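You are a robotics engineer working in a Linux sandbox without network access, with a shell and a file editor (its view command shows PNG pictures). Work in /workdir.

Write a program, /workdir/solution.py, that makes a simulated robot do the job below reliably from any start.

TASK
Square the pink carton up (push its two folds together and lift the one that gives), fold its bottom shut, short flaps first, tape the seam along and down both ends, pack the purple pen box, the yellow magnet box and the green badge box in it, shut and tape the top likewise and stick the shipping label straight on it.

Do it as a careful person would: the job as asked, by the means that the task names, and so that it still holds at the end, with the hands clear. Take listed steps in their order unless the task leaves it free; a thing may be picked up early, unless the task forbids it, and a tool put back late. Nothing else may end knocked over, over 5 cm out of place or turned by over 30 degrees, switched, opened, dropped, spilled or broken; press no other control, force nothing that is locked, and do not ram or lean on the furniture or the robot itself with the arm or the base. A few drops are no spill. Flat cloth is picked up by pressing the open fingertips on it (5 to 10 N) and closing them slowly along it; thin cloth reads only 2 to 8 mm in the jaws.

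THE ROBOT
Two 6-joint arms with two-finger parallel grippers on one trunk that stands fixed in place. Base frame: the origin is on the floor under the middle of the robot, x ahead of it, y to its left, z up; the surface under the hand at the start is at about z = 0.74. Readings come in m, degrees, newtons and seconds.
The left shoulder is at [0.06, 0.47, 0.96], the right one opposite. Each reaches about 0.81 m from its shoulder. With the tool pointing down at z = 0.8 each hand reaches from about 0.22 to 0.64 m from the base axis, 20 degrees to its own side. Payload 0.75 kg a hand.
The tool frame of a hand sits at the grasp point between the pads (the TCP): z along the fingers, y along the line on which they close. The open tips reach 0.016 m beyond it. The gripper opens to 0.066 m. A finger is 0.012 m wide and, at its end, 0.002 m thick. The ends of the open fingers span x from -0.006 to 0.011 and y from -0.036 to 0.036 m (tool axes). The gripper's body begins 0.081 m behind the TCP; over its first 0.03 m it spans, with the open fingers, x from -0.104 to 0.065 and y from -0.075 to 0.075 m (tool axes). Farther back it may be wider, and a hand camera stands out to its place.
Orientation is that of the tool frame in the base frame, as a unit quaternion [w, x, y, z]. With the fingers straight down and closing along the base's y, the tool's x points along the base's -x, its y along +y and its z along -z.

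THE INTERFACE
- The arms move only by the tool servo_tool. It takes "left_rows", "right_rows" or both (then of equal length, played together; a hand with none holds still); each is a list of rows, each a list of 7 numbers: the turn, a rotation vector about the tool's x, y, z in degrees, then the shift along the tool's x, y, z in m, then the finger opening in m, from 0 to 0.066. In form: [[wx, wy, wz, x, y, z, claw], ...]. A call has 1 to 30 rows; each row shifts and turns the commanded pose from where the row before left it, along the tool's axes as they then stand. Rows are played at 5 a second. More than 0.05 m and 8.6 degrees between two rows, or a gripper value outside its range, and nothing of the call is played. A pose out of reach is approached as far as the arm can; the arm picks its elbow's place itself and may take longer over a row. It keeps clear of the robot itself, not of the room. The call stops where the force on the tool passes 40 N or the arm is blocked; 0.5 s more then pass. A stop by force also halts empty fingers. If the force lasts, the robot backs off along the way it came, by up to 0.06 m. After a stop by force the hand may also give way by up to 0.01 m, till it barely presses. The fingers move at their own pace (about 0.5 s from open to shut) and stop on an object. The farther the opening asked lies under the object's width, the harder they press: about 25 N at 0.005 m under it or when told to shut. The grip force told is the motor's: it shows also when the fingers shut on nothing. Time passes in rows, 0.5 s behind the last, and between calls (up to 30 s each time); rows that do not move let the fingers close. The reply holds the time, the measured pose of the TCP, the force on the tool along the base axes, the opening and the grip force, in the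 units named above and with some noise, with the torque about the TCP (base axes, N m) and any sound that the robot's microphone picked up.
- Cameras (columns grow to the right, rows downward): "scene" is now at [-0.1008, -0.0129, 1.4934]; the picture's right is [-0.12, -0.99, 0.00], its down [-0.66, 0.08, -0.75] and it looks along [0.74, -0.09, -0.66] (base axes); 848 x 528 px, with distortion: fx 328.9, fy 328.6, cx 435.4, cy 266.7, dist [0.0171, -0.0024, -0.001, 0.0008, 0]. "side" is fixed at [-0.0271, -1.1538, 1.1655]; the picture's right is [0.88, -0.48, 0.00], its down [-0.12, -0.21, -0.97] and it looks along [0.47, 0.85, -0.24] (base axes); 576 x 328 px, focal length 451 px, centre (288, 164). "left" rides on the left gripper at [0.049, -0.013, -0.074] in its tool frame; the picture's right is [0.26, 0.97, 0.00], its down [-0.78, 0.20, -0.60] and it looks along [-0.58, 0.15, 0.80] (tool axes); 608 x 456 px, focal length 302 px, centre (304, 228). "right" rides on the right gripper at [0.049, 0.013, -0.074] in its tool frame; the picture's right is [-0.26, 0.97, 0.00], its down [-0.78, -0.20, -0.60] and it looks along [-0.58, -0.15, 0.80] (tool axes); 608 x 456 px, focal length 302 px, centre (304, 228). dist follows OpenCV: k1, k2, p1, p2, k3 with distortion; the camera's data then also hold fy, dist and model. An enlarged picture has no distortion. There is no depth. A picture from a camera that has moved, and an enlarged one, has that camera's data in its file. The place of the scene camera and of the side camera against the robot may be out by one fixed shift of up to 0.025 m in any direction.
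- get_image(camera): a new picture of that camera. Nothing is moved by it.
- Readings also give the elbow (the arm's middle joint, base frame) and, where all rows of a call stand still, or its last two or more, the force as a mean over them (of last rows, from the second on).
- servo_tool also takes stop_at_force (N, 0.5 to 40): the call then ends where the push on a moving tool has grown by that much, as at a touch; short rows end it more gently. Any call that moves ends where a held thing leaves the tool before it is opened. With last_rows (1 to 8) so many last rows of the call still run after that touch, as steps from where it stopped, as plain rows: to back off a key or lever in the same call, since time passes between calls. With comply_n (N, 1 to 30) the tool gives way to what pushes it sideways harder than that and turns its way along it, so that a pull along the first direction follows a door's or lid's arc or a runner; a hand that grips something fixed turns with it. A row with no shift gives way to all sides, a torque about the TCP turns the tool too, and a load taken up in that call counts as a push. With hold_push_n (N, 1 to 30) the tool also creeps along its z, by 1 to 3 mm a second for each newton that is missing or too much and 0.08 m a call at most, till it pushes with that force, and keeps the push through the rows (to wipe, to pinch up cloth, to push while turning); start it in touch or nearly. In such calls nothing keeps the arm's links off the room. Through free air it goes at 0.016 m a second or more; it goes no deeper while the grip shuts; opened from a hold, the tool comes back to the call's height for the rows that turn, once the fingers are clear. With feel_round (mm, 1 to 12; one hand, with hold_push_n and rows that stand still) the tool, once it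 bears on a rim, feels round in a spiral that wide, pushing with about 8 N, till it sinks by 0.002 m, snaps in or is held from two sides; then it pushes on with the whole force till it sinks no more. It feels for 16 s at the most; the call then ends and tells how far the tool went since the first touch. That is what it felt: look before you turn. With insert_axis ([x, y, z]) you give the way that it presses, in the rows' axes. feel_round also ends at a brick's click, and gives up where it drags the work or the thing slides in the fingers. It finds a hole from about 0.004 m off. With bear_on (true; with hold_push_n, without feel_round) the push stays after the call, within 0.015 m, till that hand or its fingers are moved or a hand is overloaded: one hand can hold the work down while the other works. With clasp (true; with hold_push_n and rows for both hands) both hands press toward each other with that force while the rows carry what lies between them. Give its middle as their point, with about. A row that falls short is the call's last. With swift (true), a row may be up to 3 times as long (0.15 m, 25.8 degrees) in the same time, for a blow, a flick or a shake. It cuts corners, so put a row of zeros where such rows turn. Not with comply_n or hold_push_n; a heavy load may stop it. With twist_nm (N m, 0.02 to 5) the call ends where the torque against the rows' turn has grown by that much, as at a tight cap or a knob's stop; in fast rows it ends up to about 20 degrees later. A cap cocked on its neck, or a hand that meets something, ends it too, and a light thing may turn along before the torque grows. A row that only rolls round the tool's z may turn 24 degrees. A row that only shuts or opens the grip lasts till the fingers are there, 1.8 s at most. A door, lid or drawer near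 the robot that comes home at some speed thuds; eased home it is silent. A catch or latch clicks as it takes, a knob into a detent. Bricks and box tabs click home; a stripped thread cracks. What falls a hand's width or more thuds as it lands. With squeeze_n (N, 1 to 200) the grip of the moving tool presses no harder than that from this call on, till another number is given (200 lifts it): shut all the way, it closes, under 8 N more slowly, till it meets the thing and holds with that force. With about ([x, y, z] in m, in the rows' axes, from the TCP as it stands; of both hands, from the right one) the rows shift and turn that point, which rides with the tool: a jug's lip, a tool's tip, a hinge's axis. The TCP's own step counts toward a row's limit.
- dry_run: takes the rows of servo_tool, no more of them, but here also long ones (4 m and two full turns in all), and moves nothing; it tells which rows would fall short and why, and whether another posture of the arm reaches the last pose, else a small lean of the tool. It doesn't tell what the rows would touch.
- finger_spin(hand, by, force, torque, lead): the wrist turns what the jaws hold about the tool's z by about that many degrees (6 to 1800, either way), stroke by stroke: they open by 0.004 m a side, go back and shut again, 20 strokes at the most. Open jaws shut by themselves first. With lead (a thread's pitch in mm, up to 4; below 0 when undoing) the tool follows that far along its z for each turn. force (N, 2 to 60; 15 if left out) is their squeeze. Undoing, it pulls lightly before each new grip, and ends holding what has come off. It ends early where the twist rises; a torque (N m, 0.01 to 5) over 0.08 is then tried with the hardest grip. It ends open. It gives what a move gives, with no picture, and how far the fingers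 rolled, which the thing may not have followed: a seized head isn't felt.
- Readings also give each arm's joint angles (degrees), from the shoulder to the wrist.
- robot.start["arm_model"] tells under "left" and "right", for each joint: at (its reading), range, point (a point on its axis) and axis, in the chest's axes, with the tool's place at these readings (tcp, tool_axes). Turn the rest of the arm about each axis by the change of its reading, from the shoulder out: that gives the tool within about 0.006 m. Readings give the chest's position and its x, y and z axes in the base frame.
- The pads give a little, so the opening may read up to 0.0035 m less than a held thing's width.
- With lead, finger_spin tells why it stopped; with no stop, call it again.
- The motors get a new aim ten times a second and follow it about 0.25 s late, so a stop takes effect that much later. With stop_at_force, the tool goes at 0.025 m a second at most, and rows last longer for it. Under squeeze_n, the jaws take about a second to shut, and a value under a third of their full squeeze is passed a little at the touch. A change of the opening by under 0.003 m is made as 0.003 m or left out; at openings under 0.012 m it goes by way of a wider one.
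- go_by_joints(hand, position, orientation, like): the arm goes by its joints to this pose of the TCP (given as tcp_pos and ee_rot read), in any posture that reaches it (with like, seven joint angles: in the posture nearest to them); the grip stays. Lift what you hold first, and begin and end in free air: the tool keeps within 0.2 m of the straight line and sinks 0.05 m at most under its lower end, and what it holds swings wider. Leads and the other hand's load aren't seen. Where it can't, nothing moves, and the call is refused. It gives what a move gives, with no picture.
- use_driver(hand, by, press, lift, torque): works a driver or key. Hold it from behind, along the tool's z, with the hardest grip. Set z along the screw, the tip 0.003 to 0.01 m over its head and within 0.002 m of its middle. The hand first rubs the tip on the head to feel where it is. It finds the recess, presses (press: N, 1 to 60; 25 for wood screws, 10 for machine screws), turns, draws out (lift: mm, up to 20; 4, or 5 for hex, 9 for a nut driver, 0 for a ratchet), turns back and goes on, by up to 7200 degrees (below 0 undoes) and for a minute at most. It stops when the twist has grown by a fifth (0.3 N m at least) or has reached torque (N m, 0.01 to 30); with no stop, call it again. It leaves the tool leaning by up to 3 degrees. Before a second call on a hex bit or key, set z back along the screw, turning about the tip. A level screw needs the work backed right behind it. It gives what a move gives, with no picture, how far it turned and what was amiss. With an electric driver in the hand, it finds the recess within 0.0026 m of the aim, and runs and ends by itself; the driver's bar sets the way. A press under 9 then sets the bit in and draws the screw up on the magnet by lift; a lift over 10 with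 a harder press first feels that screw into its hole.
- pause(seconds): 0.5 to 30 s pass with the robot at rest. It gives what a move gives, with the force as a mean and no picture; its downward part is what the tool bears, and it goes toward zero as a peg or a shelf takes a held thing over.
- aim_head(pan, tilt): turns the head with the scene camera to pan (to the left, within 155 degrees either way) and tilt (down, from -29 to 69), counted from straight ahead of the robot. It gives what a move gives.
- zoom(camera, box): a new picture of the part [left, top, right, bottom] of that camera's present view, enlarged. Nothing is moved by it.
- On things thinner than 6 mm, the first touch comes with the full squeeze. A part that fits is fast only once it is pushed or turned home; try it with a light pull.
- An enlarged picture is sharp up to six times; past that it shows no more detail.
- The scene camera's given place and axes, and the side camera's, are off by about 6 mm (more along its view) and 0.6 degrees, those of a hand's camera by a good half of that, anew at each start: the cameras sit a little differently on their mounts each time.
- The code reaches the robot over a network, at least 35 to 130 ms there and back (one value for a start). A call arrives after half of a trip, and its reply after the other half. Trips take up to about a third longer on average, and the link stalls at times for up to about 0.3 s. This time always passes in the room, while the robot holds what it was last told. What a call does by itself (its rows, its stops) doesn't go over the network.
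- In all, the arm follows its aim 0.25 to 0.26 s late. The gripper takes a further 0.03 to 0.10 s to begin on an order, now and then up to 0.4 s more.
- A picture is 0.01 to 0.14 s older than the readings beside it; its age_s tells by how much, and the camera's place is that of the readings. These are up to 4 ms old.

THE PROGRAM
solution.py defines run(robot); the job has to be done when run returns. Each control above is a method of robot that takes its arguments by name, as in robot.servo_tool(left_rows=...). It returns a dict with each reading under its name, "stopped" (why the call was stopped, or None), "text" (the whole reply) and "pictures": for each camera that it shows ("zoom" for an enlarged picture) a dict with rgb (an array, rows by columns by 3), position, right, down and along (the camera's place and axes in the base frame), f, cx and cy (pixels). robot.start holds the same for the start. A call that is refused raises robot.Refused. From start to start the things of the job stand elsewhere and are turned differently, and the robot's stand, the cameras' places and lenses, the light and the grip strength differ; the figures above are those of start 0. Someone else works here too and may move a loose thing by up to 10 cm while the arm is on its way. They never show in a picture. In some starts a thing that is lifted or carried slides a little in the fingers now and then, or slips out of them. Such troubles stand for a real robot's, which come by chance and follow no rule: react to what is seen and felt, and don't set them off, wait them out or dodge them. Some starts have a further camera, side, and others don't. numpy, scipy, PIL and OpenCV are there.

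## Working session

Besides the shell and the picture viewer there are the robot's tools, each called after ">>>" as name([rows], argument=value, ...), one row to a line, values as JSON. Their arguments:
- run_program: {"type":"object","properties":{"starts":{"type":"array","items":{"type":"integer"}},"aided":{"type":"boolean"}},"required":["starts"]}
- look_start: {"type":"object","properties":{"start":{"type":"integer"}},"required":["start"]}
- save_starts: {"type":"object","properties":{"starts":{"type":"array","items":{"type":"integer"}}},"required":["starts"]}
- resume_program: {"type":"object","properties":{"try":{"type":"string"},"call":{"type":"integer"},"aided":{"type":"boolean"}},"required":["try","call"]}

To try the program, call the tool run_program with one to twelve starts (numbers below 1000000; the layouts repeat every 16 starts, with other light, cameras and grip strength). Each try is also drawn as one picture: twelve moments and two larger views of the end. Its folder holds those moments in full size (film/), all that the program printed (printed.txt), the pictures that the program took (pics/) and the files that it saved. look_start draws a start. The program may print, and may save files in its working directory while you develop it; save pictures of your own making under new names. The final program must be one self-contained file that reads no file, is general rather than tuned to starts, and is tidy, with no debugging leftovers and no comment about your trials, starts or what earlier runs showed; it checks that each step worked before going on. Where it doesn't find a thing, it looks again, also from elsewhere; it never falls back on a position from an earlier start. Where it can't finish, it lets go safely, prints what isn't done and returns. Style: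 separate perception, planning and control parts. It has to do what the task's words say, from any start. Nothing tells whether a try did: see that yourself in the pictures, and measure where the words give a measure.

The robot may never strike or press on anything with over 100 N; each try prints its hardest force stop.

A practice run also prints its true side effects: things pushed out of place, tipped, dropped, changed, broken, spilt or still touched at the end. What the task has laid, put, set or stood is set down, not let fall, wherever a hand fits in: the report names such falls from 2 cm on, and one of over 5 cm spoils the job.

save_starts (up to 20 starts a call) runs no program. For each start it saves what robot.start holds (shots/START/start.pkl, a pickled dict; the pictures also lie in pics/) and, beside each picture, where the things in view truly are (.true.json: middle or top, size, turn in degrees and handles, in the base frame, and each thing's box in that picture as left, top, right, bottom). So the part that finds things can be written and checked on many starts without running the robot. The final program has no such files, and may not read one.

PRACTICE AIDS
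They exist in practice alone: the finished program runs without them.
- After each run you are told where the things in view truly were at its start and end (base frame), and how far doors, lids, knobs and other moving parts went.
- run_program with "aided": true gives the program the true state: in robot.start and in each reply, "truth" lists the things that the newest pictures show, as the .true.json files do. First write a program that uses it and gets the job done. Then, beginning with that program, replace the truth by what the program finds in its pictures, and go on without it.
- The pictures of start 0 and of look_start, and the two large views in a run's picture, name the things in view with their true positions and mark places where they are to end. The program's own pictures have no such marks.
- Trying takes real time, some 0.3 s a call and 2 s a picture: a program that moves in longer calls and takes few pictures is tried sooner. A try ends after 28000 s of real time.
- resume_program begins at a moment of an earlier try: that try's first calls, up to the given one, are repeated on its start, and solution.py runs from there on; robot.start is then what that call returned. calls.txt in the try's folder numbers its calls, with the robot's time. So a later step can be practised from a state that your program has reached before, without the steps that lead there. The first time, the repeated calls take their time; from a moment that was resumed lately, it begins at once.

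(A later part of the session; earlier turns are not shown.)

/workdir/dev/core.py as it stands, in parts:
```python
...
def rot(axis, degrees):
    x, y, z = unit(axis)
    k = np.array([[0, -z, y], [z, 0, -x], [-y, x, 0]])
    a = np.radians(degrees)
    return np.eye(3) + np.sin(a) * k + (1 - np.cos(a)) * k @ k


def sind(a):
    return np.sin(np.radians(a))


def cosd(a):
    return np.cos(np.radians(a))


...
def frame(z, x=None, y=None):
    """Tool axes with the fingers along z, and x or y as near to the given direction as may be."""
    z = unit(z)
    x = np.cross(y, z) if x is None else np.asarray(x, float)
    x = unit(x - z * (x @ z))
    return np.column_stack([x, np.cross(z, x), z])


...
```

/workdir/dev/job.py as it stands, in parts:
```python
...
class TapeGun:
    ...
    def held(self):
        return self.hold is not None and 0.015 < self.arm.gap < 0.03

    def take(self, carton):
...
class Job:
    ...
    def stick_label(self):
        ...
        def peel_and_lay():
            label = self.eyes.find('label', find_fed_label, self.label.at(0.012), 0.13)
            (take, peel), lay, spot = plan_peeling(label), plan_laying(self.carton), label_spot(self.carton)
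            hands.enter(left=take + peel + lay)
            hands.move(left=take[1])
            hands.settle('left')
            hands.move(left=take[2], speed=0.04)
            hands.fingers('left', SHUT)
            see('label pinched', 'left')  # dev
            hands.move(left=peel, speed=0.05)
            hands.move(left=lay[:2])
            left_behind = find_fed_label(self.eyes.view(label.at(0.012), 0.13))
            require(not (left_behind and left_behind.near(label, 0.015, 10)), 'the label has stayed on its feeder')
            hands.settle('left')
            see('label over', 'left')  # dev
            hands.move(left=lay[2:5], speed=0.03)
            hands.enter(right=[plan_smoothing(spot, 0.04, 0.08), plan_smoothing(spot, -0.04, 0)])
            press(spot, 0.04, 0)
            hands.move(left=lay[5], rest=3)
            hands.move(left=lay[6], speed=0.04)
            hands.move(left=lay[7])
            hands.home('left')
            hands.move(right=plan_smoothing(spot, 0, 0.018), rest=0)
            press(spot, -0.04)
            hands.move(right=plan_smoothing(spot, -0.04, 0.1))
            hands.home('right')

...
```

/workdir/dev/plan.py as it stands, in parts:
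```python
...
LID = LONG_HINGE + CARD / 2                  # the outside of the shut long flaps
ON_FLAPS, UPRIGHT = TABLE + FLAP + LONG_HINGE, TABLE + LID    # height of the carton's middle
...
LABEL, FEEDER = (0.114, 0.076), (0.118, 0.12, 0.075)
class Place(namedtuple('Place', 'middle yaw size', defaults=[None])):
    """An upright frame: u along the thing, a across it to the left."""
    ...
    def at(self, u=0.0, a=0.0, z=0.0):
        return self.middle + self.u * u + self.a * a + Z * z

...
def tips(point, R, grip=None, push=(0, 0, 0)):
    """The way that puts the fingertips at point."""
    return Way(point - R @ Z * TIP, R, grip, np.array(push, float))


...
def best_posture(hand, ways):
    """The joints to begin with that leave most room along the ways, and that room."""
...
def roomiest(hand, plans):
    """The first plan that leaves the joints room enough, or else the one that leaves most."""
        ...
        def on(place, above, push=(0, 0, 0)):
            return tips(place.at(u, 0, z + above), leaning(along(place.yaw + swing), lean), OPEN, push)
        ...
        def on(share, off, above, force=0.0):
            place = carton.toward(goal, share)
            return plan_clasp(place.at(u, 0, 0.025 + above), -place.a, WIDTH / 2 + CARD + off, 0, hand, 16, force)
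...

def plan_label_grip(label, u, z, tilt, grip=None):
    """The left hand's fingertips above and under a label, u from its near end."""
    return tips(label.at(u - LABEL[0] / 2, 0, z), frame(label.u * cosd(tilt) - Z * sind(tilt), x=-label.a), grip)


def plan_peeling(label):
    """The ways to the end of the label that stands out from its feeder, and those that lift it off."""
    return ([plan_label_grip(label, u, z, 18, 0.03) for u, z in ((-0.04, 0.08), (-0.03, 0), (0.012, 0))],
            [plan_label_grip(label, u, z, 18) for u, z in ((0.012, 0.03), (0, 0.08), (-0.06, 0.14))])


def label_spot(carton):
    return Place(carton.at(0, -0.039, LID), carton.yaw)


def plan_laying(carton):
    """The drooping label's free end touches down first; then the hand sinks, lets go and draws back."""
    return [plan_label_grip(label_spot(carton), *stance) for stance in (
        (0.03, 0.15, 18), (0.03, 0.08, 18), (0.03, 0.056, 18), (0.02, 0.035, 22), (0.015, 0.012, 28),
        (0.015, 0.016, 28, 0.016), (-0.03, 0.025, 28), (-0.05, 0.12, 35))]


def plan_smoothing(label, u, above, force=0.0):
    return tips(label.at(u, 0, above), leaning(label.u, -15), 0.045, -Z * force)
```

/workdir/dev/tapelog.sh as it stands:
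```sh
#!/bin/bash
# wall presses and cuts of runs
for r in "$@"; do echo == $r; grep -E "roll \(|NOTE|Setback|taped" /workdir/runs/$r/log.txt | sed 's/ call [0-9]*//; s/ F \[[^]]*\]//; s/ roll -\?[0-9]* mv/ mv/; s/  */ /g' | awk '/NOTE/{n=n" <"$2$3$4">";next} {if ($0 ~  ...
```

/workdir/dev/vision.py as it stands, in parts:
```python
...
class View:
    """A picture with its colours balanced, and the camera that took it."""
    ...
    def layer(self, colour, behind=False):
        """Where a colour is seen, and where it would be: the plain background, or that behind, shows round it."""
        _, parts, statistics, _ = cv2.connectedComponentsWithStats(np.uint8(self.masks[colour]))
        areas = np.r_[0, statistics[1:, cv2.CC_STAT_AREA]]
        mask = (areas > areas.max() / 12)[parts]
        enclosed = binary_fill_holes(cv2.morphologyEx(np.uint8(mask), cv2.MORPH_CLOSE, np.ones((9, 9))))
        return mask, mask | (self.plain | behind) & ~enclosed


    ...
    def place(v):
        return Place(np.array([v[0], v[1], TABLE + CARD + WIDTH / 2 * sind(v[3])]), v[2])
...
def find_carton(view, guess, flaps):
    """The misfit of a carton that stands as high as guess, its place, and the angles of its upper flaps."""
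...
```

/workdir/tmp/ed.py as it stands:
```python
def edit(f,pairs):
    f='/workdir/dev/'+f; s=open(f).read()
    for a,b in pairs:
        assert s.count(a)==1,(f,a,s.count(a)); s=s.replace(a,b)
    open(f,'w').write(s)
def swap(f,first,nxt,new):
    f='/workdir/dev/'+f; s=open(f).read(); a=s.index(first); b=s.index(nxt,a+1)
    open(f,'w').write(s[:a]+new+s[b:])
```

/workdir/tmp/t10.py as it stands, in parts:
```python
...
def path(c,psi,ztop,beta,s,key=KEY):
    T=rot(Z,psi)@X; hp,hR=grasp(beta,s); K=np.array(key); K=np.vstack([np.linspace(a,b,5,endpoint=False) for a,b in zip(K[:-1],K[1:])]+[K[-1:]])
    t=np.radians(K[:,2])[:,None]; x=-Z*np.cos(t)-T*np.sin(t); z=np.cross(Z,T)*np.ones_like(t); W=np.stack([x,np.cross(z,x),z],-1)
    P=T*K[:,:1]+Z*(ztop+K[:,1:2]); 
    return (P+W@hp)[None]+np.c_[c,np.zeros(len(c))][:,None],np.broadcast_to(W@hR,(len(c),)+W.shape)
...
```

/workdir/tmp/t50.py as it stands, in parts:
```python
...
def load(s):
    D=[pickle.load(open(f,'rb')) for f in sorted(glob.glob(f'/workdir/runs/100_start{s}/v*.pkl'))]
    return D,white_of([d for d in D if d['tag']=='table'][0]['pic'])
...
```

```bash
cd /workdir; cat dev/go.sh dev/run.py dev/build.py dev/log.sh; cat tmp/ed.py; ls runs | tail -12; du -sh runs; df -h /workdir | tail -1
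```

```text
#!/bin/bash
# usage: go.sh "stage stage from..to" [RUN_startS/mark] [gun|peek]   -> writes solution.py
cd /workdir; dev/snap.sh
S=None; [ -n "$2" ] && S="'/workdir/runs/$2.pkl'"
cat > solution.py <<F
import sys; sys.path.insert(0,'/workdir/dev')
from run import go
def run(robot): go(robot,'$1',$S,'$3')
F
"""Development runner: logs, marks for resuming, truth beside the program's own findings."""
import contextlib, pickle, time, traceback, types
import job, vision, core, cart, gunx, geo
from job import *
np.set_printoptions(precision=3,suppress=True,linewidth=220,legacy='1.25')
mm=lambda v:np.round(np.asarray(v)*1000).astype(int)
S=types.SimpleNamespace(n=0,t=0,tr={},seen={},j=None,more='',names=[],pic=0)
_call=core.Arms.call
def call(s,name,**kw):
    robot=s.robot; box={}
    class Spy:
        Refused=robot.Refused
        def __getattr__(_,n):
            def f(**k):
                S.n+=1; box['r']=r=getattr(robot,n)(**k); return r
            return f
    s.robot=Spy()
    try: return _call(s,name,**kw)
    finally:
        s.robot=robot; r=box.get('r')
        if r is not None:
            S.t=r.get('t',S.t)
            if 'truth' in r: S.tr={t['name']:t for t in r['truth']}; S.seen.update(S.tr)
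            if r.get('stopped'): print('   STOP call',S.n,str(r['stopped'])[:150])
            odd=[l[:160] for l in r['text'].split('\n') if name in('servo_tool','go_by_joints','pause') and not l.startswith(('left_','right_','chest','head','t:','left joints','right joints','stops so far','stopped'))]
            if odd: print('   NOTE',' '.join(odd).replace('heard: ',''))
            if (name=='zoom' or kw.get('camera') in HANDS) and S.j is not None and hasattr(S.j.eyes,'white') and S.j.eyes.correction.any():
                pickle.dump(dict(pic=list(r['pictures'].values())[0],truth=S.tr,white=S.j.eyes.white,cam=S.j.eyes.correction,arms={h:(a.p,a.R,a.q,a.gap) for h,a in s.arm.items()}),open(f'v{S.n:03d}.pkl','wb'))
        else: print('   REFUSED',name)
core.Arms.call=call
def truth_line(tag):
    try:
        c,R,th=cart.pose(S.tr)
        print('     true',tag,mm(c),'hd %.0f'%heading(R[:,0]),'e',np.round(R[:,2],2),'th %.0f'%th,' '.join(''.join(w[0] for w in n.split()[2:4])+':%.0f'%t['now'] for n,t in sorted(S.tr.items()) if n.endswith('flap') and abs(t['now'])>2))
    except Exception as e: pass
_carton=Eyes.carton
def carton(s,guess,flaps):
    print('   call',S.n+1,end=''); out=_carton(s,guess,flaps); truth_line(''); return out
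Eyes.carton=carton
def show(tag,hands):
    for h in hands:
        a=S.j.hands[h]; print(f'   {tag:14s}{h[0].upper()}',mm(a.tip),'miss',mm(a.miss),'F',np.round(a.force).astype(int),'gap %.1f'%(a.gap*1000),'call',S.n)
def mark(name):
    S.names.append(name); name+=str(S.names.count(name)) if S.names.count(name)>1 else ''
    j=S.j; robot=j.hands.robot; j.hands.robot=None
    pickle.dump(dict(job=j,n=S.n,names=S.names,seen=S.seen),open(name+'.pkl','wb')); j.hands.robot=robot; print('MARK',name,'call',S.n,'t %.0f'%S.t)
class B:
    tr=property(lambda s:S.tr); pos=lambda s,h:S.j.hands[h].p; ori=lambda s,h:S.j.hands[h].R
def see(tag,*a):
    j=S.j
    if tag=='mark': return mark(a[0])
    if tag=='setback':
        j.eyes.view(*j.eyes.WHOLE) if hasattr(j.eyes,'white') else 0; return truth_line('setback call %d'%S.n)
    if tag=='pressed':
        l,r=j.hands['left'],j.hands['right']; return print('   pressed',a[1],'d',mm(np.linalg.norm(l.tip-r.tip)))
    if tag=='gun rolled':
        g,st=a[:2]; st=tuple(round(float(x),3) for x in st); r=g.arm; c=j.carton; Bm=np.array([c.u,c.a,Z])
        print('   roll',str(st).replace(' ',''),'tw%.0f'%a[2],'miss',mm(Bm@r.miss),'track',mm(Bm@(g.track.middle-c.middle)),'F',np.round(Bm@r.force).astype(int),'gap %.1f'%(r.gap*1000),'%.0fN'%r.reading['right_finger_force'],'call',S.n,end=' ')
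        if 'gun' in S.more:
            j.eyes.view(r.tip+Z*0.05,0.17)
            try:
                cc,R,th=cart.pose(S.tr); P,tl,ro=gunx.truegun(B(),-c.u); print('true',mm(Bm@(P-cc-Z*LID)),'tilt %.0f roll %.0f'%(tl,ro),'mv',mm(Bm@(cc-c.middle))[:2],end='')
            except Exception as e: pass
        return print()
    show(tag,a)
    if 'peek' in S.more: j.eyes.view(j.hands[a[0]].tip,0.2); truth_line(tag)
job.see=see
ALL='survey clear_table stand_up seal turn_over purple yellow green seal2 stick_label tidy_gun'.split()
def go(robot,stages,state=None,more=''):
    S.more=more
    with open('log.txt','w',buffering=1) as f, contextlib.redirect_stdout(f): go2(robot,stages,state)
    L=open('log.txt').read().split('\n'); print('\n'.join([l[:130] for l in L if any(w in l for w in ('Setback','TROUBLE','CRASH','thud','WARN'))][-7:]+[l for l in L if 'MARK' in l][-1:]))
def go2(robot,stages,state):
    S.tr={t['name']:t for t in robot.start.get('truth',[])}; S.seen=dict(S.tr); S.n=0; S.names=[]
    if state:
        d=pickle.load(open(state,'rb')); S.j=j=d['job']; j.hands.robot=robot; getattr(j,'gun',j).__dict__.setdefault('taken',False); S.n,S.names,S.seen=d['n'],d['names'],d['seen']
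    else: S.j=j=Job(robot)
    steps=dict(zip(ALL,(s for _,s in j.steps())))
    if isinstance(stages,str):
        out=[]
        for w in stages.split():
            if '..' in w: a,z=w.split('..'); out+=ALL[ALL.index(a) if a else 0:ALL.index(z)+1 if z else None]
            else: out.append(w)
        stages=out
    for st in stages:
        name=st if isinstance(st,str) else st.__name__
        try: (steps.get(st) or getattr(j,st))() if isinstance(st,str) else st(j)
        except Trouble as e: print('TROUBLE',name,e); j.withdraw(); return
        except Exception as e: print('CRASH',repr(e),[(f.name,f.lineno) for f in traceback.extract_tb(e.__traceback__)][-3:]); return
        mark(name.rstrip('2'))
"""Joins the development files into one self-contained solution."""
import re, sys
D='/workdir/dev/'
def text(name):
    lines=[l for l in open(D+name).read().split('\n') if not l.endswith('# dev') and not re.match(r'(from \S+ )?import ',l)]
    return '\n'.join(lines).strip('\n')+'\n'
core,plan,vision,job=map(text,('core.py','plan.py','vision.py','job.py'))
def cut(s,title):
    i=re.search(r'^# -+ '+re.escape(title),s,re.M).start(); return s[:i],s[i:]
basics,control=cut(core,'arm control')
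shapes,planning=cut(plan,'planning')
head='''"""Squares a carton up, tapes its bottom, packs three boxes in it, tapes its top and labels it.

The parts: geometry and kinematics; the things' shapes; perception (matching those shapes to pictures);
planning (the poses for each move); control (the arms, the tape gun and the steps of the job).
"""
from collections import namedtuple
from functools import partial
from itertools import product

import cv2
import numpy as np
from scipy.ndimage import binary_fill_holes
from scipy.optimize import least_squares
from scipy.spatial.transform import Rotation

'''
s=head+'\n\n'.join(p.strip('\n')+'\n' for p in (basics,shapes,vision,planning,control,job))
s=re.sub(r'\n{4,}','\n\n\n',s)
s=re.sub(r'([^\n])\n\n(def |class )',r'\1\n\n\n\2',s); s=re.sub(r'(# -+ [^\n]*|# (?:the things|finding things)[^\n]*)\n\n\n',r'\1\n\n',s)
open(sys.argv[1] if len(sys.argv)>1 else '/workdir/solution.py','w').write(s)
print(len(s.split('\n')),'lines')
#!/bin/bash
# usage: log.sh RUN_startS [from-regex] [to-regex] ; GV=exclude regex
f=/workdir/runs/${1:-$(ls -t /workdir/runs | head -1)}/log.txt
if [ -n "$2" ]; then sed -n "/$2/,/${3:-zzzz}/p" $f; else cat $f; fi | grep -v "${GV:-room}" | sed "s/NOTE \['heard: //; s/'\]//" | cut -c1-${W:-140}
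def edit(f,pairs):
    f='/workdir/dev/'+f; s=open(f).read()
    for a,b in pairs:
        assert s.count(a)==1,(f,a,s.count(a)); s=s.replace(a,b)
    open(f,'w').write(s)
def swap(f,first,nxt,new):
    f='/workdir/dev/'+f; s=open(f).read(); a=s.index(first); b=s.index(nxt,a+1)
    open(f,'w').write(s[:a]+new+s[b:])
121_start50
121_start51
121_start52
121_start53
121_start54
121_start55
121_start56
122_start42
123_start42
123_start43
123_start44
123_start54
9.3G	runs
/dev/vda        252G   11G   71G  14% /
```

```bash
cd /workdir; dev/log.sh 123_start44 "MARK seal2" | head -30; cat > tmp/lab1.py <<'E'
import sys; sys.path.insert(0,'/workdir/dev')
from plan import *
L={0:(.653,.113,-112),1:(.6,.12,-90),2:(.627,.129,-97),3:(.653,.085,-119),4:(.609,.097,-92),5:(.629,.096,-72),6:(.613,.137,-75),7:(.626,.142,-78),8:(.643,.091,-87),9:(.618,.085,-115),10:(.624,.174,-111),11:(.648,.115,-118),12:(.707,.169,-59),13:(.6,.17,-90),14:(.623,.123,-118),20:(.72,.09,-60),21:(.65,.085,-58)}
def grip(label,u,z,tilt,g,swing): return tips(label.at(u-LABEL[0]/2,0,z),frame(label.u*cosd(tilt)-Z*sind(tilt),x=-label.a)@rot(Y,swing),g)
for s,(x,y,yaw) in L.items():
    label=Place(np.array([x,y,.815]),yaw+90); front=.425 if s in(12,20) else .4
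    carton=Place(np.array([front,-.105,UPRIGHT]),-23); out=[]
    for swing in (0,10,20,30,40):
        take=[grip(label,u,z,18,.03,swing) for u,z in ((-0.04, 0.08), (-0.03, 0), (0.012, 0))]
        peel=[grip(label,u,z,18,None,swing) for u,z in ((0.012, 0.03), (0, 0.08), (-0.06, 0.14))]
        lay=[grip(label_spot(carton),u,z,t,None,swing) for u,z,t in ((0.03, 0.15, 18), (0.03, 0.08, 18), (0.03, 0.056, 18), (0.02, 0.035, 22), (0.015, 0.012, 28),(-0.03, 0.025, 28), (-0.05, 0.12, 35))]
        q,r=best_posture('left',take+peel+lay)
        out.append((round(best_posture('left',take+peel)[1]),round(best_posture('left',lay)[1]),round(r), None if q is None else int(np.sign(q[4]))))
    print(s,out)
E
python3 tmp/lab1.py
```

```text
MARK seal2 call 525 t 917
   call 526   carton [0.04] [ 421. -106.] [-22.  90.  97.  92.  85.  82.]
     true  [ 389 -101  792] hd 180 e [ 0.  0. -1.] th 90 ft:90
   label on carton None Place(middle=array([ 0.421, -0.106,  0.793]), yaw=-22.487594538442963, size=(0.248, 0.17800000000000002))
Setback: the left arm does not reach [0.611 0.111 0.9  ]
     true setback call 529 [ 389 -101  792] hd 180 e [ 0.  0. -1.] th 90 ft:90
   call 532   carton [0.041] [ 421. -106.] [-23.  90.  96.  92.  85.  82.]
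     true  [ 422 -108  792] hd 158 e [ 0.01  0.   -1.  ] th 90 ft:90 lt:96
   label on carton None Place(middle=array([ 0.421, -0.106,  0.793]), yaw=-22.530350642627962, size=(0.248, 0.17800000000000002))
Setback: the left arm does not reach [0.611 0.111 0.9  ]
     true setback call 535 [ 422 -108  792] hd 158 e [ 0.01  0.   -1.  ] th 90 ft:90 lt:96
   call 538   carton [0.041] [ 421. -106.] [-23.  90.  97.  92.  85.  81.]
     true  [ 389 -101  792] hd 180 e [ 0.  0. -1.] th 90 ft:90
   label on carton None Place(middle=array([ 0.421, -0.106,  0.793]), yaw=-22.70567198795451, size=(0.248, 0.17800000000000002))
Setback: the left arm does not reach [0.614 0.113 0.873]
     true setback call 544 [ 420 -107  792] hd 157 e [ 0.  0. -1.] th 88 bb:90 bt:90 ft:90 lb:90 lt:96 rt:90
   call 549   carton [0.042] [ 421. -106.] [-23.  90.  97.  93.  85.  82.]
     true  [ 422 -108  792] hd 158 e [ 0.01  0.   -1.  ] th 90 ft:90 lt:96
   label on carton None Place(middle=array([ 0.421, -0.106,  0.793]), yaw=-22.775339484628073, size=(0.248, 0.17800000000000002))
TROUBLE stick_label the label is not on the carton
0 [(17, 20, 20, -1), (21, 25, 21, -1), (17, 21, 18, -1), (19, 9, 9, -1), (16, 2, 2, -1)]
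1 [(21, 20, 20, -1), (24, 25, 24, -1), (25, 21, 21, -1), (26, 9, 9, -1), (25, 2, 2, -1)]
2 [(23, 20, 20, -1), (25, 25, 25, -1), (25, 21, 21, -1), (24, 9, 9, -1), (22, 2, 2, -1)]
3 [(20, 20, 20, -1), (21, 25, 18, -1), (19, 21, 16, -1), (16, 9, 9, -1), (11, 2, 2, -1)]
4 [(19, 20, 19, -1), (22, 25, 22, -1), (24, 21, 21, -1), (24, 9, 9, -1), (23, 2, 2, -1)]
5 [(4, 20, 4, -1), (11, 25, 11, -1), (16, 21, 16, -1), (18, 9, 9, 1), (19, 2, 2, -1)]
6 [(15, 20, 15, -1), (19, 25, 19, -1), (22, 21, 21, -1), (24, 9, 9, 1), (24, 2, 2, -1)]
7 [(16, 20, 16, -1), (20, 25, 20, -1), (22, 21, 21, -1), (24, 9, 9, 1), (24, 2, 2, -1)]
8 [(13, 20, 13, -1), (17, 25, 17, -1), (19, 21, 19, -1), (20, 9, 9, 1), (20, 2, 2, -1)]
9 [(18, 20, 20, -1), (23, 25, 22, -1), (15, 21, 18, -1), (21, 9, 9, -1), (18, 2, 2, -1)]
10 [(27, 20, 20, -1), (26, 25, 24, -1), (21, 21, 20, -1), (25, 9, 9, -1), (21, 2, 2, -1)]
11 [(22, 20, 20, -1), (23, 25, 20, -1), (21, 21, 17, -1), (18, 9, 9, -1), (14, 2, 2, -1)]
12 [(-90, 18, -90, 1), (0, 23, 0, -1), (8, 19, 8, -1), (12, 6, 6, -1), (14, 2, 2, -1)]
13 [(26, 20, 20, -1), (28, 25, 25, -1), (16, 21, 21, -1), (28, 9, 9, -1), (27, 2, 2, -1)]
14 [(24, 20, 20, -1), (25, 25, 22, -1), (24, 21, 18, -1), (22, 9, 9, -1), (18, 2, 2, -1)]
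20 [(-90, 18, -90, None), (-90, 23, -90, None), (-90, 19, -90, 1), (-1, 6, -1, 1), (4, 2, 2, -1)]
21 [(-90, 20, -90, None), (-90, 25, -90, 1), (1, 21, 1, -1), (8, 9, 8, 1), (12, 2, 2, -1)]
```

```bash
cd /workdir; python3 - <<'E'
import sys; sys.path.insert(0,'tmp')
from ed import *
swap('plan.py','def plan_label_grip','def plan_smoothing','''def label_spot(carton):
    return Place(carton.at(0, -0.039, LID), carton.yaw)


def plan_labelling(label, carton):
    """The left hand's ways to the end of the label that stands out from its feeder, to lift it off, and to lay it on.

    The drooping label's free end touches down first; then the hand sinks, lets go and draws back.
    """
    def stages(swing):
        def pinch(place, u, z, tilt=18, grip=None):
            R = frame(place.u * cosd(tilt) - Z * sind(tilt), x=-place.a) @ rot(Y, swing)
            return tips(place.at(u - LABEL[0] / 2 - 0.005 * abs(sind(swing)), 0, z), R, grip)
        return ([pinch(label, u, z, grip=0.03) for u, z in ((-0.04, 0.08), (-0.03, 0), (0.012, 0))],
                [pinch(label, u, z) for u, z in ((0.012, 0.03), (0, 0.08), (-0.06, 0.14))],
                [pinch(label_spot(carton), *stance) for stance in (
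                    (0.03, 0.15), (0.03, 0.08), (0.03, 0.056), (0.02, 0.035, 22), (0.015, 0.012, 28),
                    (0.015, 0.016, 28, 0.016), (-0.03, 0.025, 28), (-0.05, 0.12, 35))])
    return roomiest('left', map(stages, (0, 10, 20, 26, 32, 38, -10)))


''')
edit('job.py',[("""            (take, peel), lay, spot = plan_peeling(label), plan_laying(self.carton), label_spot(self.carton)
""","""            (take, peel, lay), spot = plan_labelling(label, self.carton), label_spot(self.carton)
""")])
E
dev/go.sh "stick_label" 123_start44/seal2 peek; dev/tapelog.sh 123_start54 123_start42 | head -70
```

```text
== 123_start54
 roll (0.136,-0.014,-33.0,-4.8,1.5) tw0 miss [-12 7 -8] track [ 0 -5 0] gap 23.7 21N true [137 13 -38] tilt -29 mv [-8 -3] <rip>
 roll (0.102,0.012,15.606,-0.5,6.0,0.0) tw0 miss [2 2 5] track [0 0 0] gap 21.8 21N true [109 4 11] tilt 17 mv [-7 -3] <rip>
 roll (-0.136,-0.032,67.0,3.3,1.4) tw0 miss [ 2 -1 -2] track [-7 0 5] gap 22.9 21N true [-136 -6 -34] tilt 67 mv [-7 -4]
 roll (-0.136,-0.032,67.0,3.3,1.4) tw-3 miss [ 2 -1 -3] track [-3 0 5] gap 24.4 21N true [-136 -6 -42] tilt 64 mv [-7 -4] <rip>
 roll (-0.136,-0.05,66.0,4.0,1.6) tw-7 miss [ 1 0 -3] track [-3 0 5] gap 25.6 21N true [-136 -7 -60] tilt 63 mv [-7 -4] <rip>
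 roll (-0.136,-0.05,48.0,3.0) tw-11 miss [ 1 1 -1] track [-3 0 5] gap 27.7 21N true [-138 -5 -57] tilt 46 mv [-7 -4]
 roll (-0.136,-0.05,43.0,3.0) tw-18 miss [-12 3 -5] track [-3 0 5] gap 29.4 21N true [-135 -4 -52] tilt 45 mv [-7 -4]
 roll (-0.136,-0.05,38.0,3.0) tw-24 miss [-8 2 -5] track [-3 0 5] gap 29.8 21N true [-137 -6 -44] tilt 45 mv [12 -4]
 roll (-0.136,-0.05,33.0,3.0) tw-25 miss [-12 3 -3] track [-3 0 5] gap 29.8 21N true [-137 -4 -42] tilt 42 mv [13 -3] <snap>
 roll (0.136,-0.014,-33.0,-4.8,1.5) tw0 miss [-14 5 -10] track [ 5 -5 0] gap 23.5 21N true [135 21 -35] tilt -30 mv [-8 -3] <rip>
 roll (0.102,0.012,15.606,-0.5,6.0,0.0) tw0 miss [1 4 4] track [5 0 0] gap 21.8 21N true [112 5 11] tilt 17 mv [-8 -3] <rip>
 roll (-0.136,-0.032,62.0,3.3,1.4) tw0 miss [ 1 3 -3] track [-2 0 4] gap 23.3 21N true [-136 3 -41] tilt 58 mv [-8 -3] <rip>
 roll (-0.136,-0.05,61.0,4.0,1.6) tw-2 miss [ 2 4 -1] track [-2 0 4] gap 24.4 21N true [-136 6 -59] tilt 57 mv [-8 -3]
 roll (-0.136,-0.05,48.0,3.0) tw-6 miss [ 2 5 -3] track [-2 0 4] gap 26.0 21N true [-136 7 -59] tilt 46 mv [-8 -3]
 roll (-0.136,-0.05,43.0,3.0) tw-12 miss [-4 5 -2] track [-2 0 4] gap 27.5 21N true [-135 3 -56] tilt 42 mv [-8 -3] <snap>
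== 123_start42
 roll (0.136,-0.014,-33.0,-4.8,1.5) tw0 miss [-12 6 -10] track [ 0 -5 0] gap 23.9 22N true [138 12 -39] tilt -28 mv [-1 -3] <rip>
 roll (0.102,0.012,15.606,-0.5,6.0,0.0) tw0 miss [3 1 3] track [0 0 0] gap 21.7 21N true [110 0 10] tilt 18 mv [-1 -3] <rip>
 roll (-0.136,-0.032,67.0,3.3,1.4) tw0 miss [11 -1 -2] track [-19 0 -2] gap 22.8 22N true [-136 5 -37] tilt 68 mv [-1 -4]
 roll (-0.136,-0.032,67.0,3.3,1.4) tw-3 miss [ 7 -1 -2] track [-15 0 -2] gap 23.6 22N true [-135 2 -36] tilt 68 mv [-1 -4]
 roll (-0.136,-0.032,67.0,3.3,1.4) tw-7 miss [ 1 0 -4] track [-11 0 -2] gap 24.7 22N true [-137 1 -36] tilt 68 mv [-1 -4] <rip>
 roll (-0.136,-0.05,66.0,4.0,1.6) tw-8 miss [ 2 1 -2] track [-11 0 -2] gap 25.1 22N true [-135 -4 -53] tilt 67 mv [-1 -4] <rip>
 roll (-0.136,-0.05,48.0,3.0) tw-10 miss [ 3 1 -2] track [-11 0 -2] gap 26.2 22N true [-136 -2 -58] tilt 49 mv [-1 -4]
 roll (-0.136,-0.05,43.0,3.0) tw-13 miss [-1 3 -2] track [-11 0 -2] gap 27.7 22N true [-135 -2 -57] tilt 46 mv [ 0 -4]
 roll (-0.136,-0.05,38.0,3.0) tw-18 miss [-9 2 -3] track [-11 0 -2] gap 28.9 22N true [-135 -2 -54] tilt 42 mv [ 0 -4]
 roll (-0.136,-0.05,33.0,3.0) tw-22 miss [-6 -1 -7] track [-11 0 -2] gap 29.6 22N true [-137 -6 -54] tilt 41 mv [13 -3] <snap>
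 roll (0.136,-0.014,-33.0,-4.8,1.5) tw0 miss [-15 5 -11] track [ 5 -5 0] gap 23.6 22N true [135 19 -34] tilt -30 mv [-1 -4] <rip>
 roll (0.102,0.012,15.606,-0.5,6.0,0.0) tw0 miss [2 0 1] track [5 0 0] gap 21.7 22N true [113 -1 11] tilt 17 mv [-1 -4] <rip>
 roll (-0.136,-0.032,62.0,3.3,1.4) tw0 miss [ 5 -4 -2] track [-14 0 0] gap 22.4 22N true [-136 4 -29] tilt 64 mv [-1 -4]
 roll (-0.136,-0.032,62.0,3.3,1.4) tw-0 miss [ 7 -1 0] track [-10 0 0] gap 23.2 22N true [-137 5 -37] tilt 61 mv [-1 -4]
 roll (-0.136,-0.032,62.0,3.3,1.4) tw-3 miss [ 5 -3 -4] track [-6 0 0] gap 24.3 22N true [-136 2 -43] tilt 60 mv [-1 -4] <rip>
 roll (-0.136,-0.05,61.0,4.0,1.6) tw-5 miss [ 6 -5 -3] track [-6 0 0] gap 25.5 22N true [-136 1 -61] tilt 59 mv [-1 -4] <rip,snap,rip>
 roll (-0.136,-0.05,48.0,3.0) tw-10 miss [ 3 -2 -4] track [-6 0 0] gap 27.0 22N true [-136 -1 -59] tilt 48 mv [-1 -4]
 roll (-0.136,-0.05,43.0,3.0) tw-15 miss [-4 -2 -6] track [-6 0 0] gap 28.5 22N true [-138 -3 -58] tilt 44 mv [-1 -4]
 roll (-0.136,-0.05,38.0,3.0) tw-20 miss [-13 0 -7] track [-6 0 0] gap 29.6 22N true [-137 -1 -55] tilt 42 mv [ 1 -4] <snap>
```

>>> resume_program(try="123_start44", call=525, aided=true)

```text
start 44: the program ran to its end; ended at 981 s after 45 calls; force stops 0; side effects: none; picture: runs/124_start44/film.png
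truly, at the start (base frame, m): purple pen box middle [0.539, 0.237, 0.755], turned -154.0 degrees; pink carton inside top [0.43, -0.06, 0.828], turned -92.0 degrees; yellow magnet box middle [0.369, 0.138, 0.756], turned -79.0 degrees; green badge box middle [0.468, 0.104, 0.758], turned -174.0 degrees; shipping label middle [0.707, 0.169, 0.815], turned -59.0 degrees; pink carton front bottom flap middle [0.381, -0.059, 0.742], turned to 0.0 degrees (shut 90.0, open 0.0); pink carton left bottom flap middle [0.386, -0.024, 0.749], turned to 0.0 degrees (shut 90.0, open 0.0); pink carton back bottom flap middle [0.377, -0.229, 0.752], turned to 0.0 degrees (shut 90.0, open 0.0); pink carton left wall middle [0.476, -0.026, 0.749], turned to 2.0 degrees (shut 90.0, open 0.0); pink carton back wall middle [0.471, -0.231, 0.752], turned to 178.0 degrees (shut 90.0, open 0.0); pink carton left top flap middle [0.566, -0.029, 0.749], turned to 0.0 degrees (shut 90.0, open 0.0); pink carton front top flap middle [0.569, -0.064, 0.742], turned to 0.0 degrees (shut 90.0, open 0.0); pink carton back top flap middle [0.564, -0.234, 0.752], turned to 0.0 degrees (shut 90.0, open 0.0)
truly, at the end (base frame, m): pink carton middle [0.383, -0.185, 0.792], turned 157.0 degrees; purple pen box middle [0.368, -0.13, 0.762], turned 155.0 degrees; pink carton inside top [0.418, -0.105, 0.748], turned 157.0 degrees; yellow magnet box middle [0.378, -0.052, 0.763], turned -22.0 degrees; green badge box middle [0.446, -0.081, 0.764], turned 157.0 degrees; shipping label middle [0.4, -0.135, 0.845], turned -111.0 degrees; teal tape gun middle [0.539, -0.456, 0.769], turned 13.0 degrees; pink carton front top flap middle [0.401, -0.145, 0.843], turned to 90.2 degrees (shut 90.0, open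 0.0)
truly, parts that move: pink carton front bottom flap turns from 90 (shut) to 0 (open) degrees: 0 at the start, -40.1 to 90.3 on the way, 90 at the end; pink carton left bottom flap turns from 90 (shut) to 0 (open) degrees: 0 at the start, 0 to 149.2 on the way, 89.7 at the end; pink carton back bottom flap turns from 90 (shut) to 0 (open) degrees: 0 at the start, -42.5 to 90.4 on the way, 90 at the end; pink carton left wall turns from 90 (shut) to 0 (open) degrees: 2 at the start, 2 to 135 on the way, 87.8 at the end; pink carton back wall turns from 90 (shut) to 0 (open) degrees: 178 at the start, 45 to 178 on the way, 92.2 at the end; pink carton left top flap turns from 90 (shut) to 0 (open) degrees: 0 at the start, -0.1 to 157.8 on the way, 96.2 at the end; pink carton front top flap turns from 90 (shut) to 0 (open) degrees: 0 at the start, -41 to 90.4 on the way, 90.2 at the end; pink carton back top flap turns from 90 (shut) to 0 (open) degrees: 0 at the start, -46 to 90.3 on the way, 90.2 at the end
/workdir/dev/cart.py:17: UserWarning: Optimal rotation is not uniquely or poorly defined for the given sets of vectors.
  R=Rot.align_vectors(B-B.mean(0),A-A.mean(0))[0].as_matrix(); c=B.mean(0)-R@A.mean(0)
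MARK stick_label call 570 t 981
```

```bash
cd /workdir; dev/log.sh 124_start44
```

```text
   call 526   carton [0.041] [ 417. -103.] [-23.  90.  97.  93.  85.  84.]
     true  [385 -98 792] hd 180 e [ 0.  0. -1.] th 90 ft:90
   label on carton None Place(middle=array([ 0.417, -0.103,  0.793]), yaw=-22.70725862062334, size=(0.248, 0.17800000000000002))
   label pinched L [670 143 821] miss [ 4 -2  6] F [-6  4  6] gap 0.2 call 535
     true label pinched [ 417 -104  792] hd 157 e [-0. -0. -1.] th 88 bb:90 bt:90 fb:90 ft:90 lb:90 lt:96
   label over    L [ 373 -129  924] miss [-3 -2 -3] F [ 0 -1  1] gap 0.0 call 540
     true label over [ 417 -104  792] hd 157 e [ 0.  0. -1.] th 88 bb:90 bt:90 fb:90 ft:90 lb:90 lt:96 rt:90
   call 558   carton [0.235, 0.235, 0.235, 0.235, 0.235, 0.564, 0.523] [ 416. -103.] [-23.  90.  97.  93.  85.  83.]
   carton [0.245, 0.244, 0.244, 0.245, 0.244, 0.572, 0.523] [ 415. -102.] [-23.  90.  99.  93.  85.  83.]
   carton [0.252, 0.25, 0.252, 0.25, 0.25, 0.506, 0.517] [ 414. -100.] [-23.  90.  96.  93.  85.  83.]
   carton [0.238, 0.237, 0.238, 0.238, 0.238, 0.532, 0.512] [ 416. -105.] [-23.  90. 100.  93.  85.  84.]
   carton [0.018] [ 416. -105.] [-22.  90.  95.  93.  85.  84.]
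     true  [383 -98 792] hd 180 e [ 0.  0. -1.] th 90 ft:90
   label on carton Place(middle=array([ 0.401, -0.134,  0.847]), yaw=-20.81504182664665, size=None) Place(middle=array([ 0.416, -0.105,  0.7
MARK stick_label call 570 t 981
```

View /workdir/runs/124_start44/film.png

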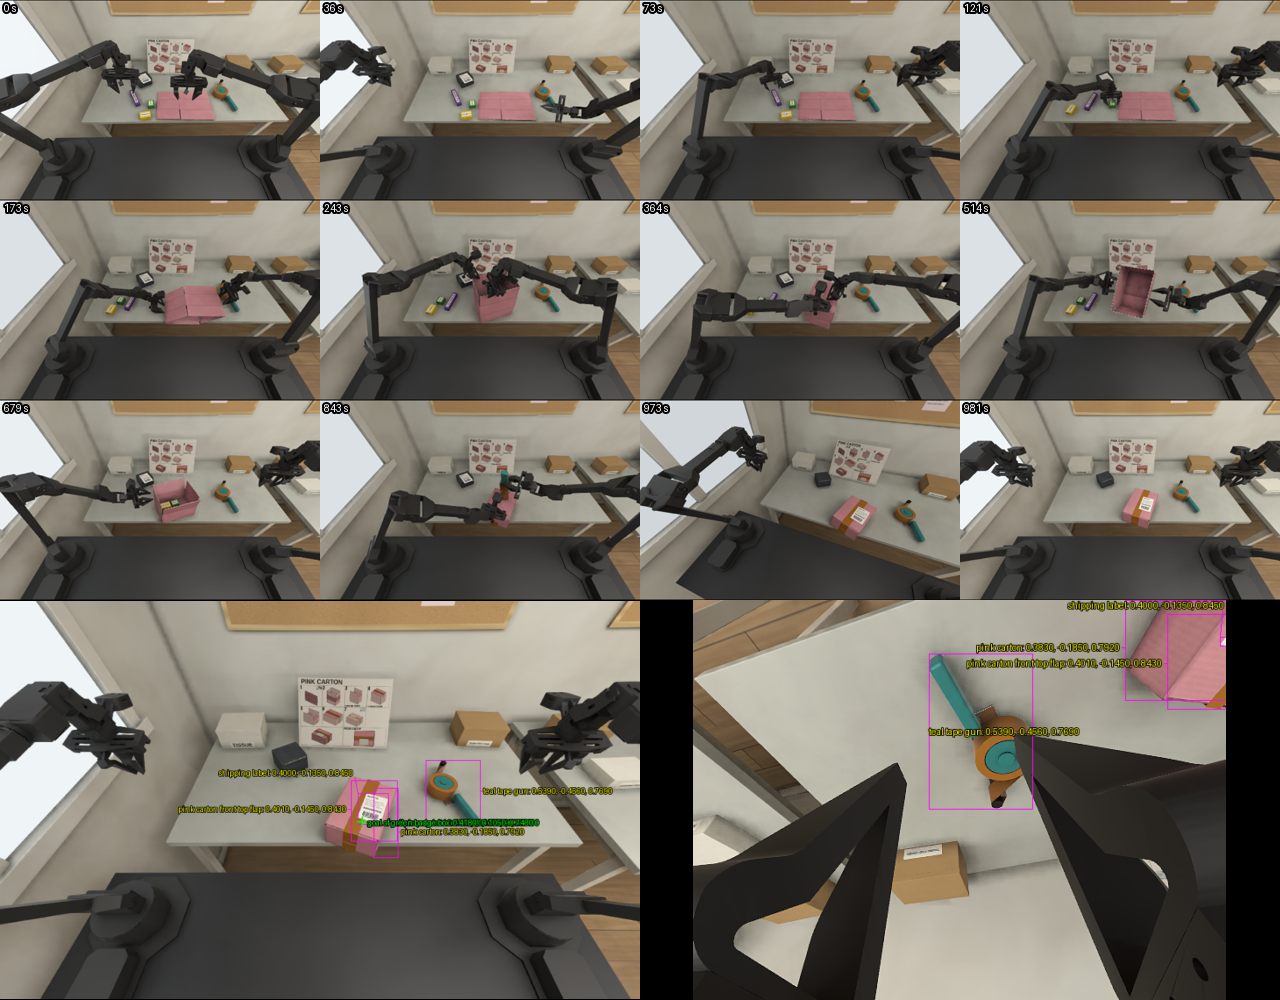

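```bash
cd /workdir; ls runs/124_start44/ runs/124_start44/pics | head -60; python3 - <<'E'
import sys,pickle; sys.path.insert(0,'/workdir/dev')
from vision import *
d=pickle.load(open('runs/124_start44/v558.pkl','rb'))
v=View(d['pic'],d['white'],d['cam'])
m,k=v.layer('pink')
a=d['pic']['rgb'][...,::-1]; b=np.dstack([np.uint8(m)*255,np.uint8(k)*120,np.uint8(v.masks['orange'])*255])
cv2.imwrite('tmp/s.png',cv2.resize(np.hstack([a,b]),None,fx=0.7,fy=0.7))
E
```

```text
runs/124_start44/:
calls.txt
film
film.png
log.txt
pics
printed.txt
solution.py
stick_label.pkl
v526.pkl
v527.pkl
v528.pkl
v536.pkl
v539.pkl
v541.pkl
v558.pkl
v559.pkl
v562.pkl
v565.pkl
v566.pkl
v567.pkl
v570.pkl

runs/124_start44/pics:
581_zoom.json
581_zoom.png
582_zoom.json
582_zoom.png
583_zoom.json
583_zoom.png
591_zoom.json
591_zoom.png
594_zoom.json
594_zoom.png
596_zoom.json
596_zoom.png
614_zoom.json
614_zoom.png
615_zoom.json
615_zoom.png
617_scene.json
617_scene.png
618_zoom.json
618_zoom.png
620_scene.json
620_scene.png
621_zoom.json
621_zoom.png
622_left.json
622_left.png
623_right.json
623_right.png
625_scene.json
625_scene.png
626_zoom.json
626_zoom.png
```

View /workdir/tmp/s.png

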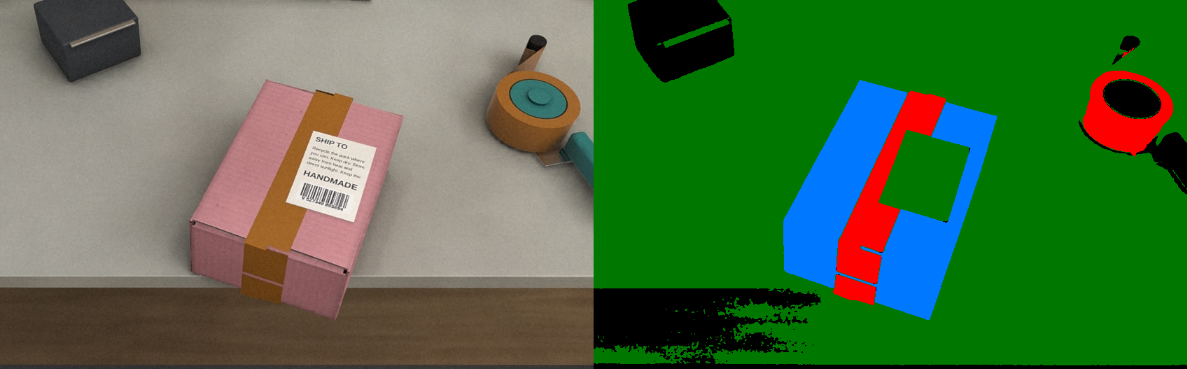

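```bash
cd /workdir; python3 - <<'E'
import sys; sys.path.insert(0,'tmp')
from ed import *
edit('vision.py',[("""        enclosed = binary_fill_holes(cv2.morphologyEx(np.uint8(mask), cv2.MORPH_CLOSE, np.ones((9, 9))))
""","""        tape = self.masks['orange'] & (colour == 'pink')
        enclosed = binary_fill_holes(cv2.morphologyEx(np.uint8(mask | tape), cv2.MORPH_CLOSE, np.ones((9, 9))))
""")])
edit('job.py',[("0.015 < self.arm.gap < 0.03\n","0.015 < self.arm.gap < 0.036\n")])
import pickle; sys.path.insert(0,'/workdir/dev')
from vision import *
for n in (558,559,562):
    d=pickle.load(open(f'runs/124_start44/v{n}.pkl','rb'))
    v=View(d['pic'],d['white'],d['cam'])
    find_carton(v,Place(np.array([.417,-.103,UPRIGHT]),-23),dict(left=90,right=90,near=85,far=85))
E
dev/go.sh ".." ""
```

```text
   carton [0.036] [ 416. -103.] [-23.  90.  90.  91.  85.  85.]
   carton [0.035] [ 415. -102.] [-22.  90.  95.  91.  85.  85.]
   carton [0.038] [ 414. -101.] [-23.  90.  93.  91.  85.  85.]
```

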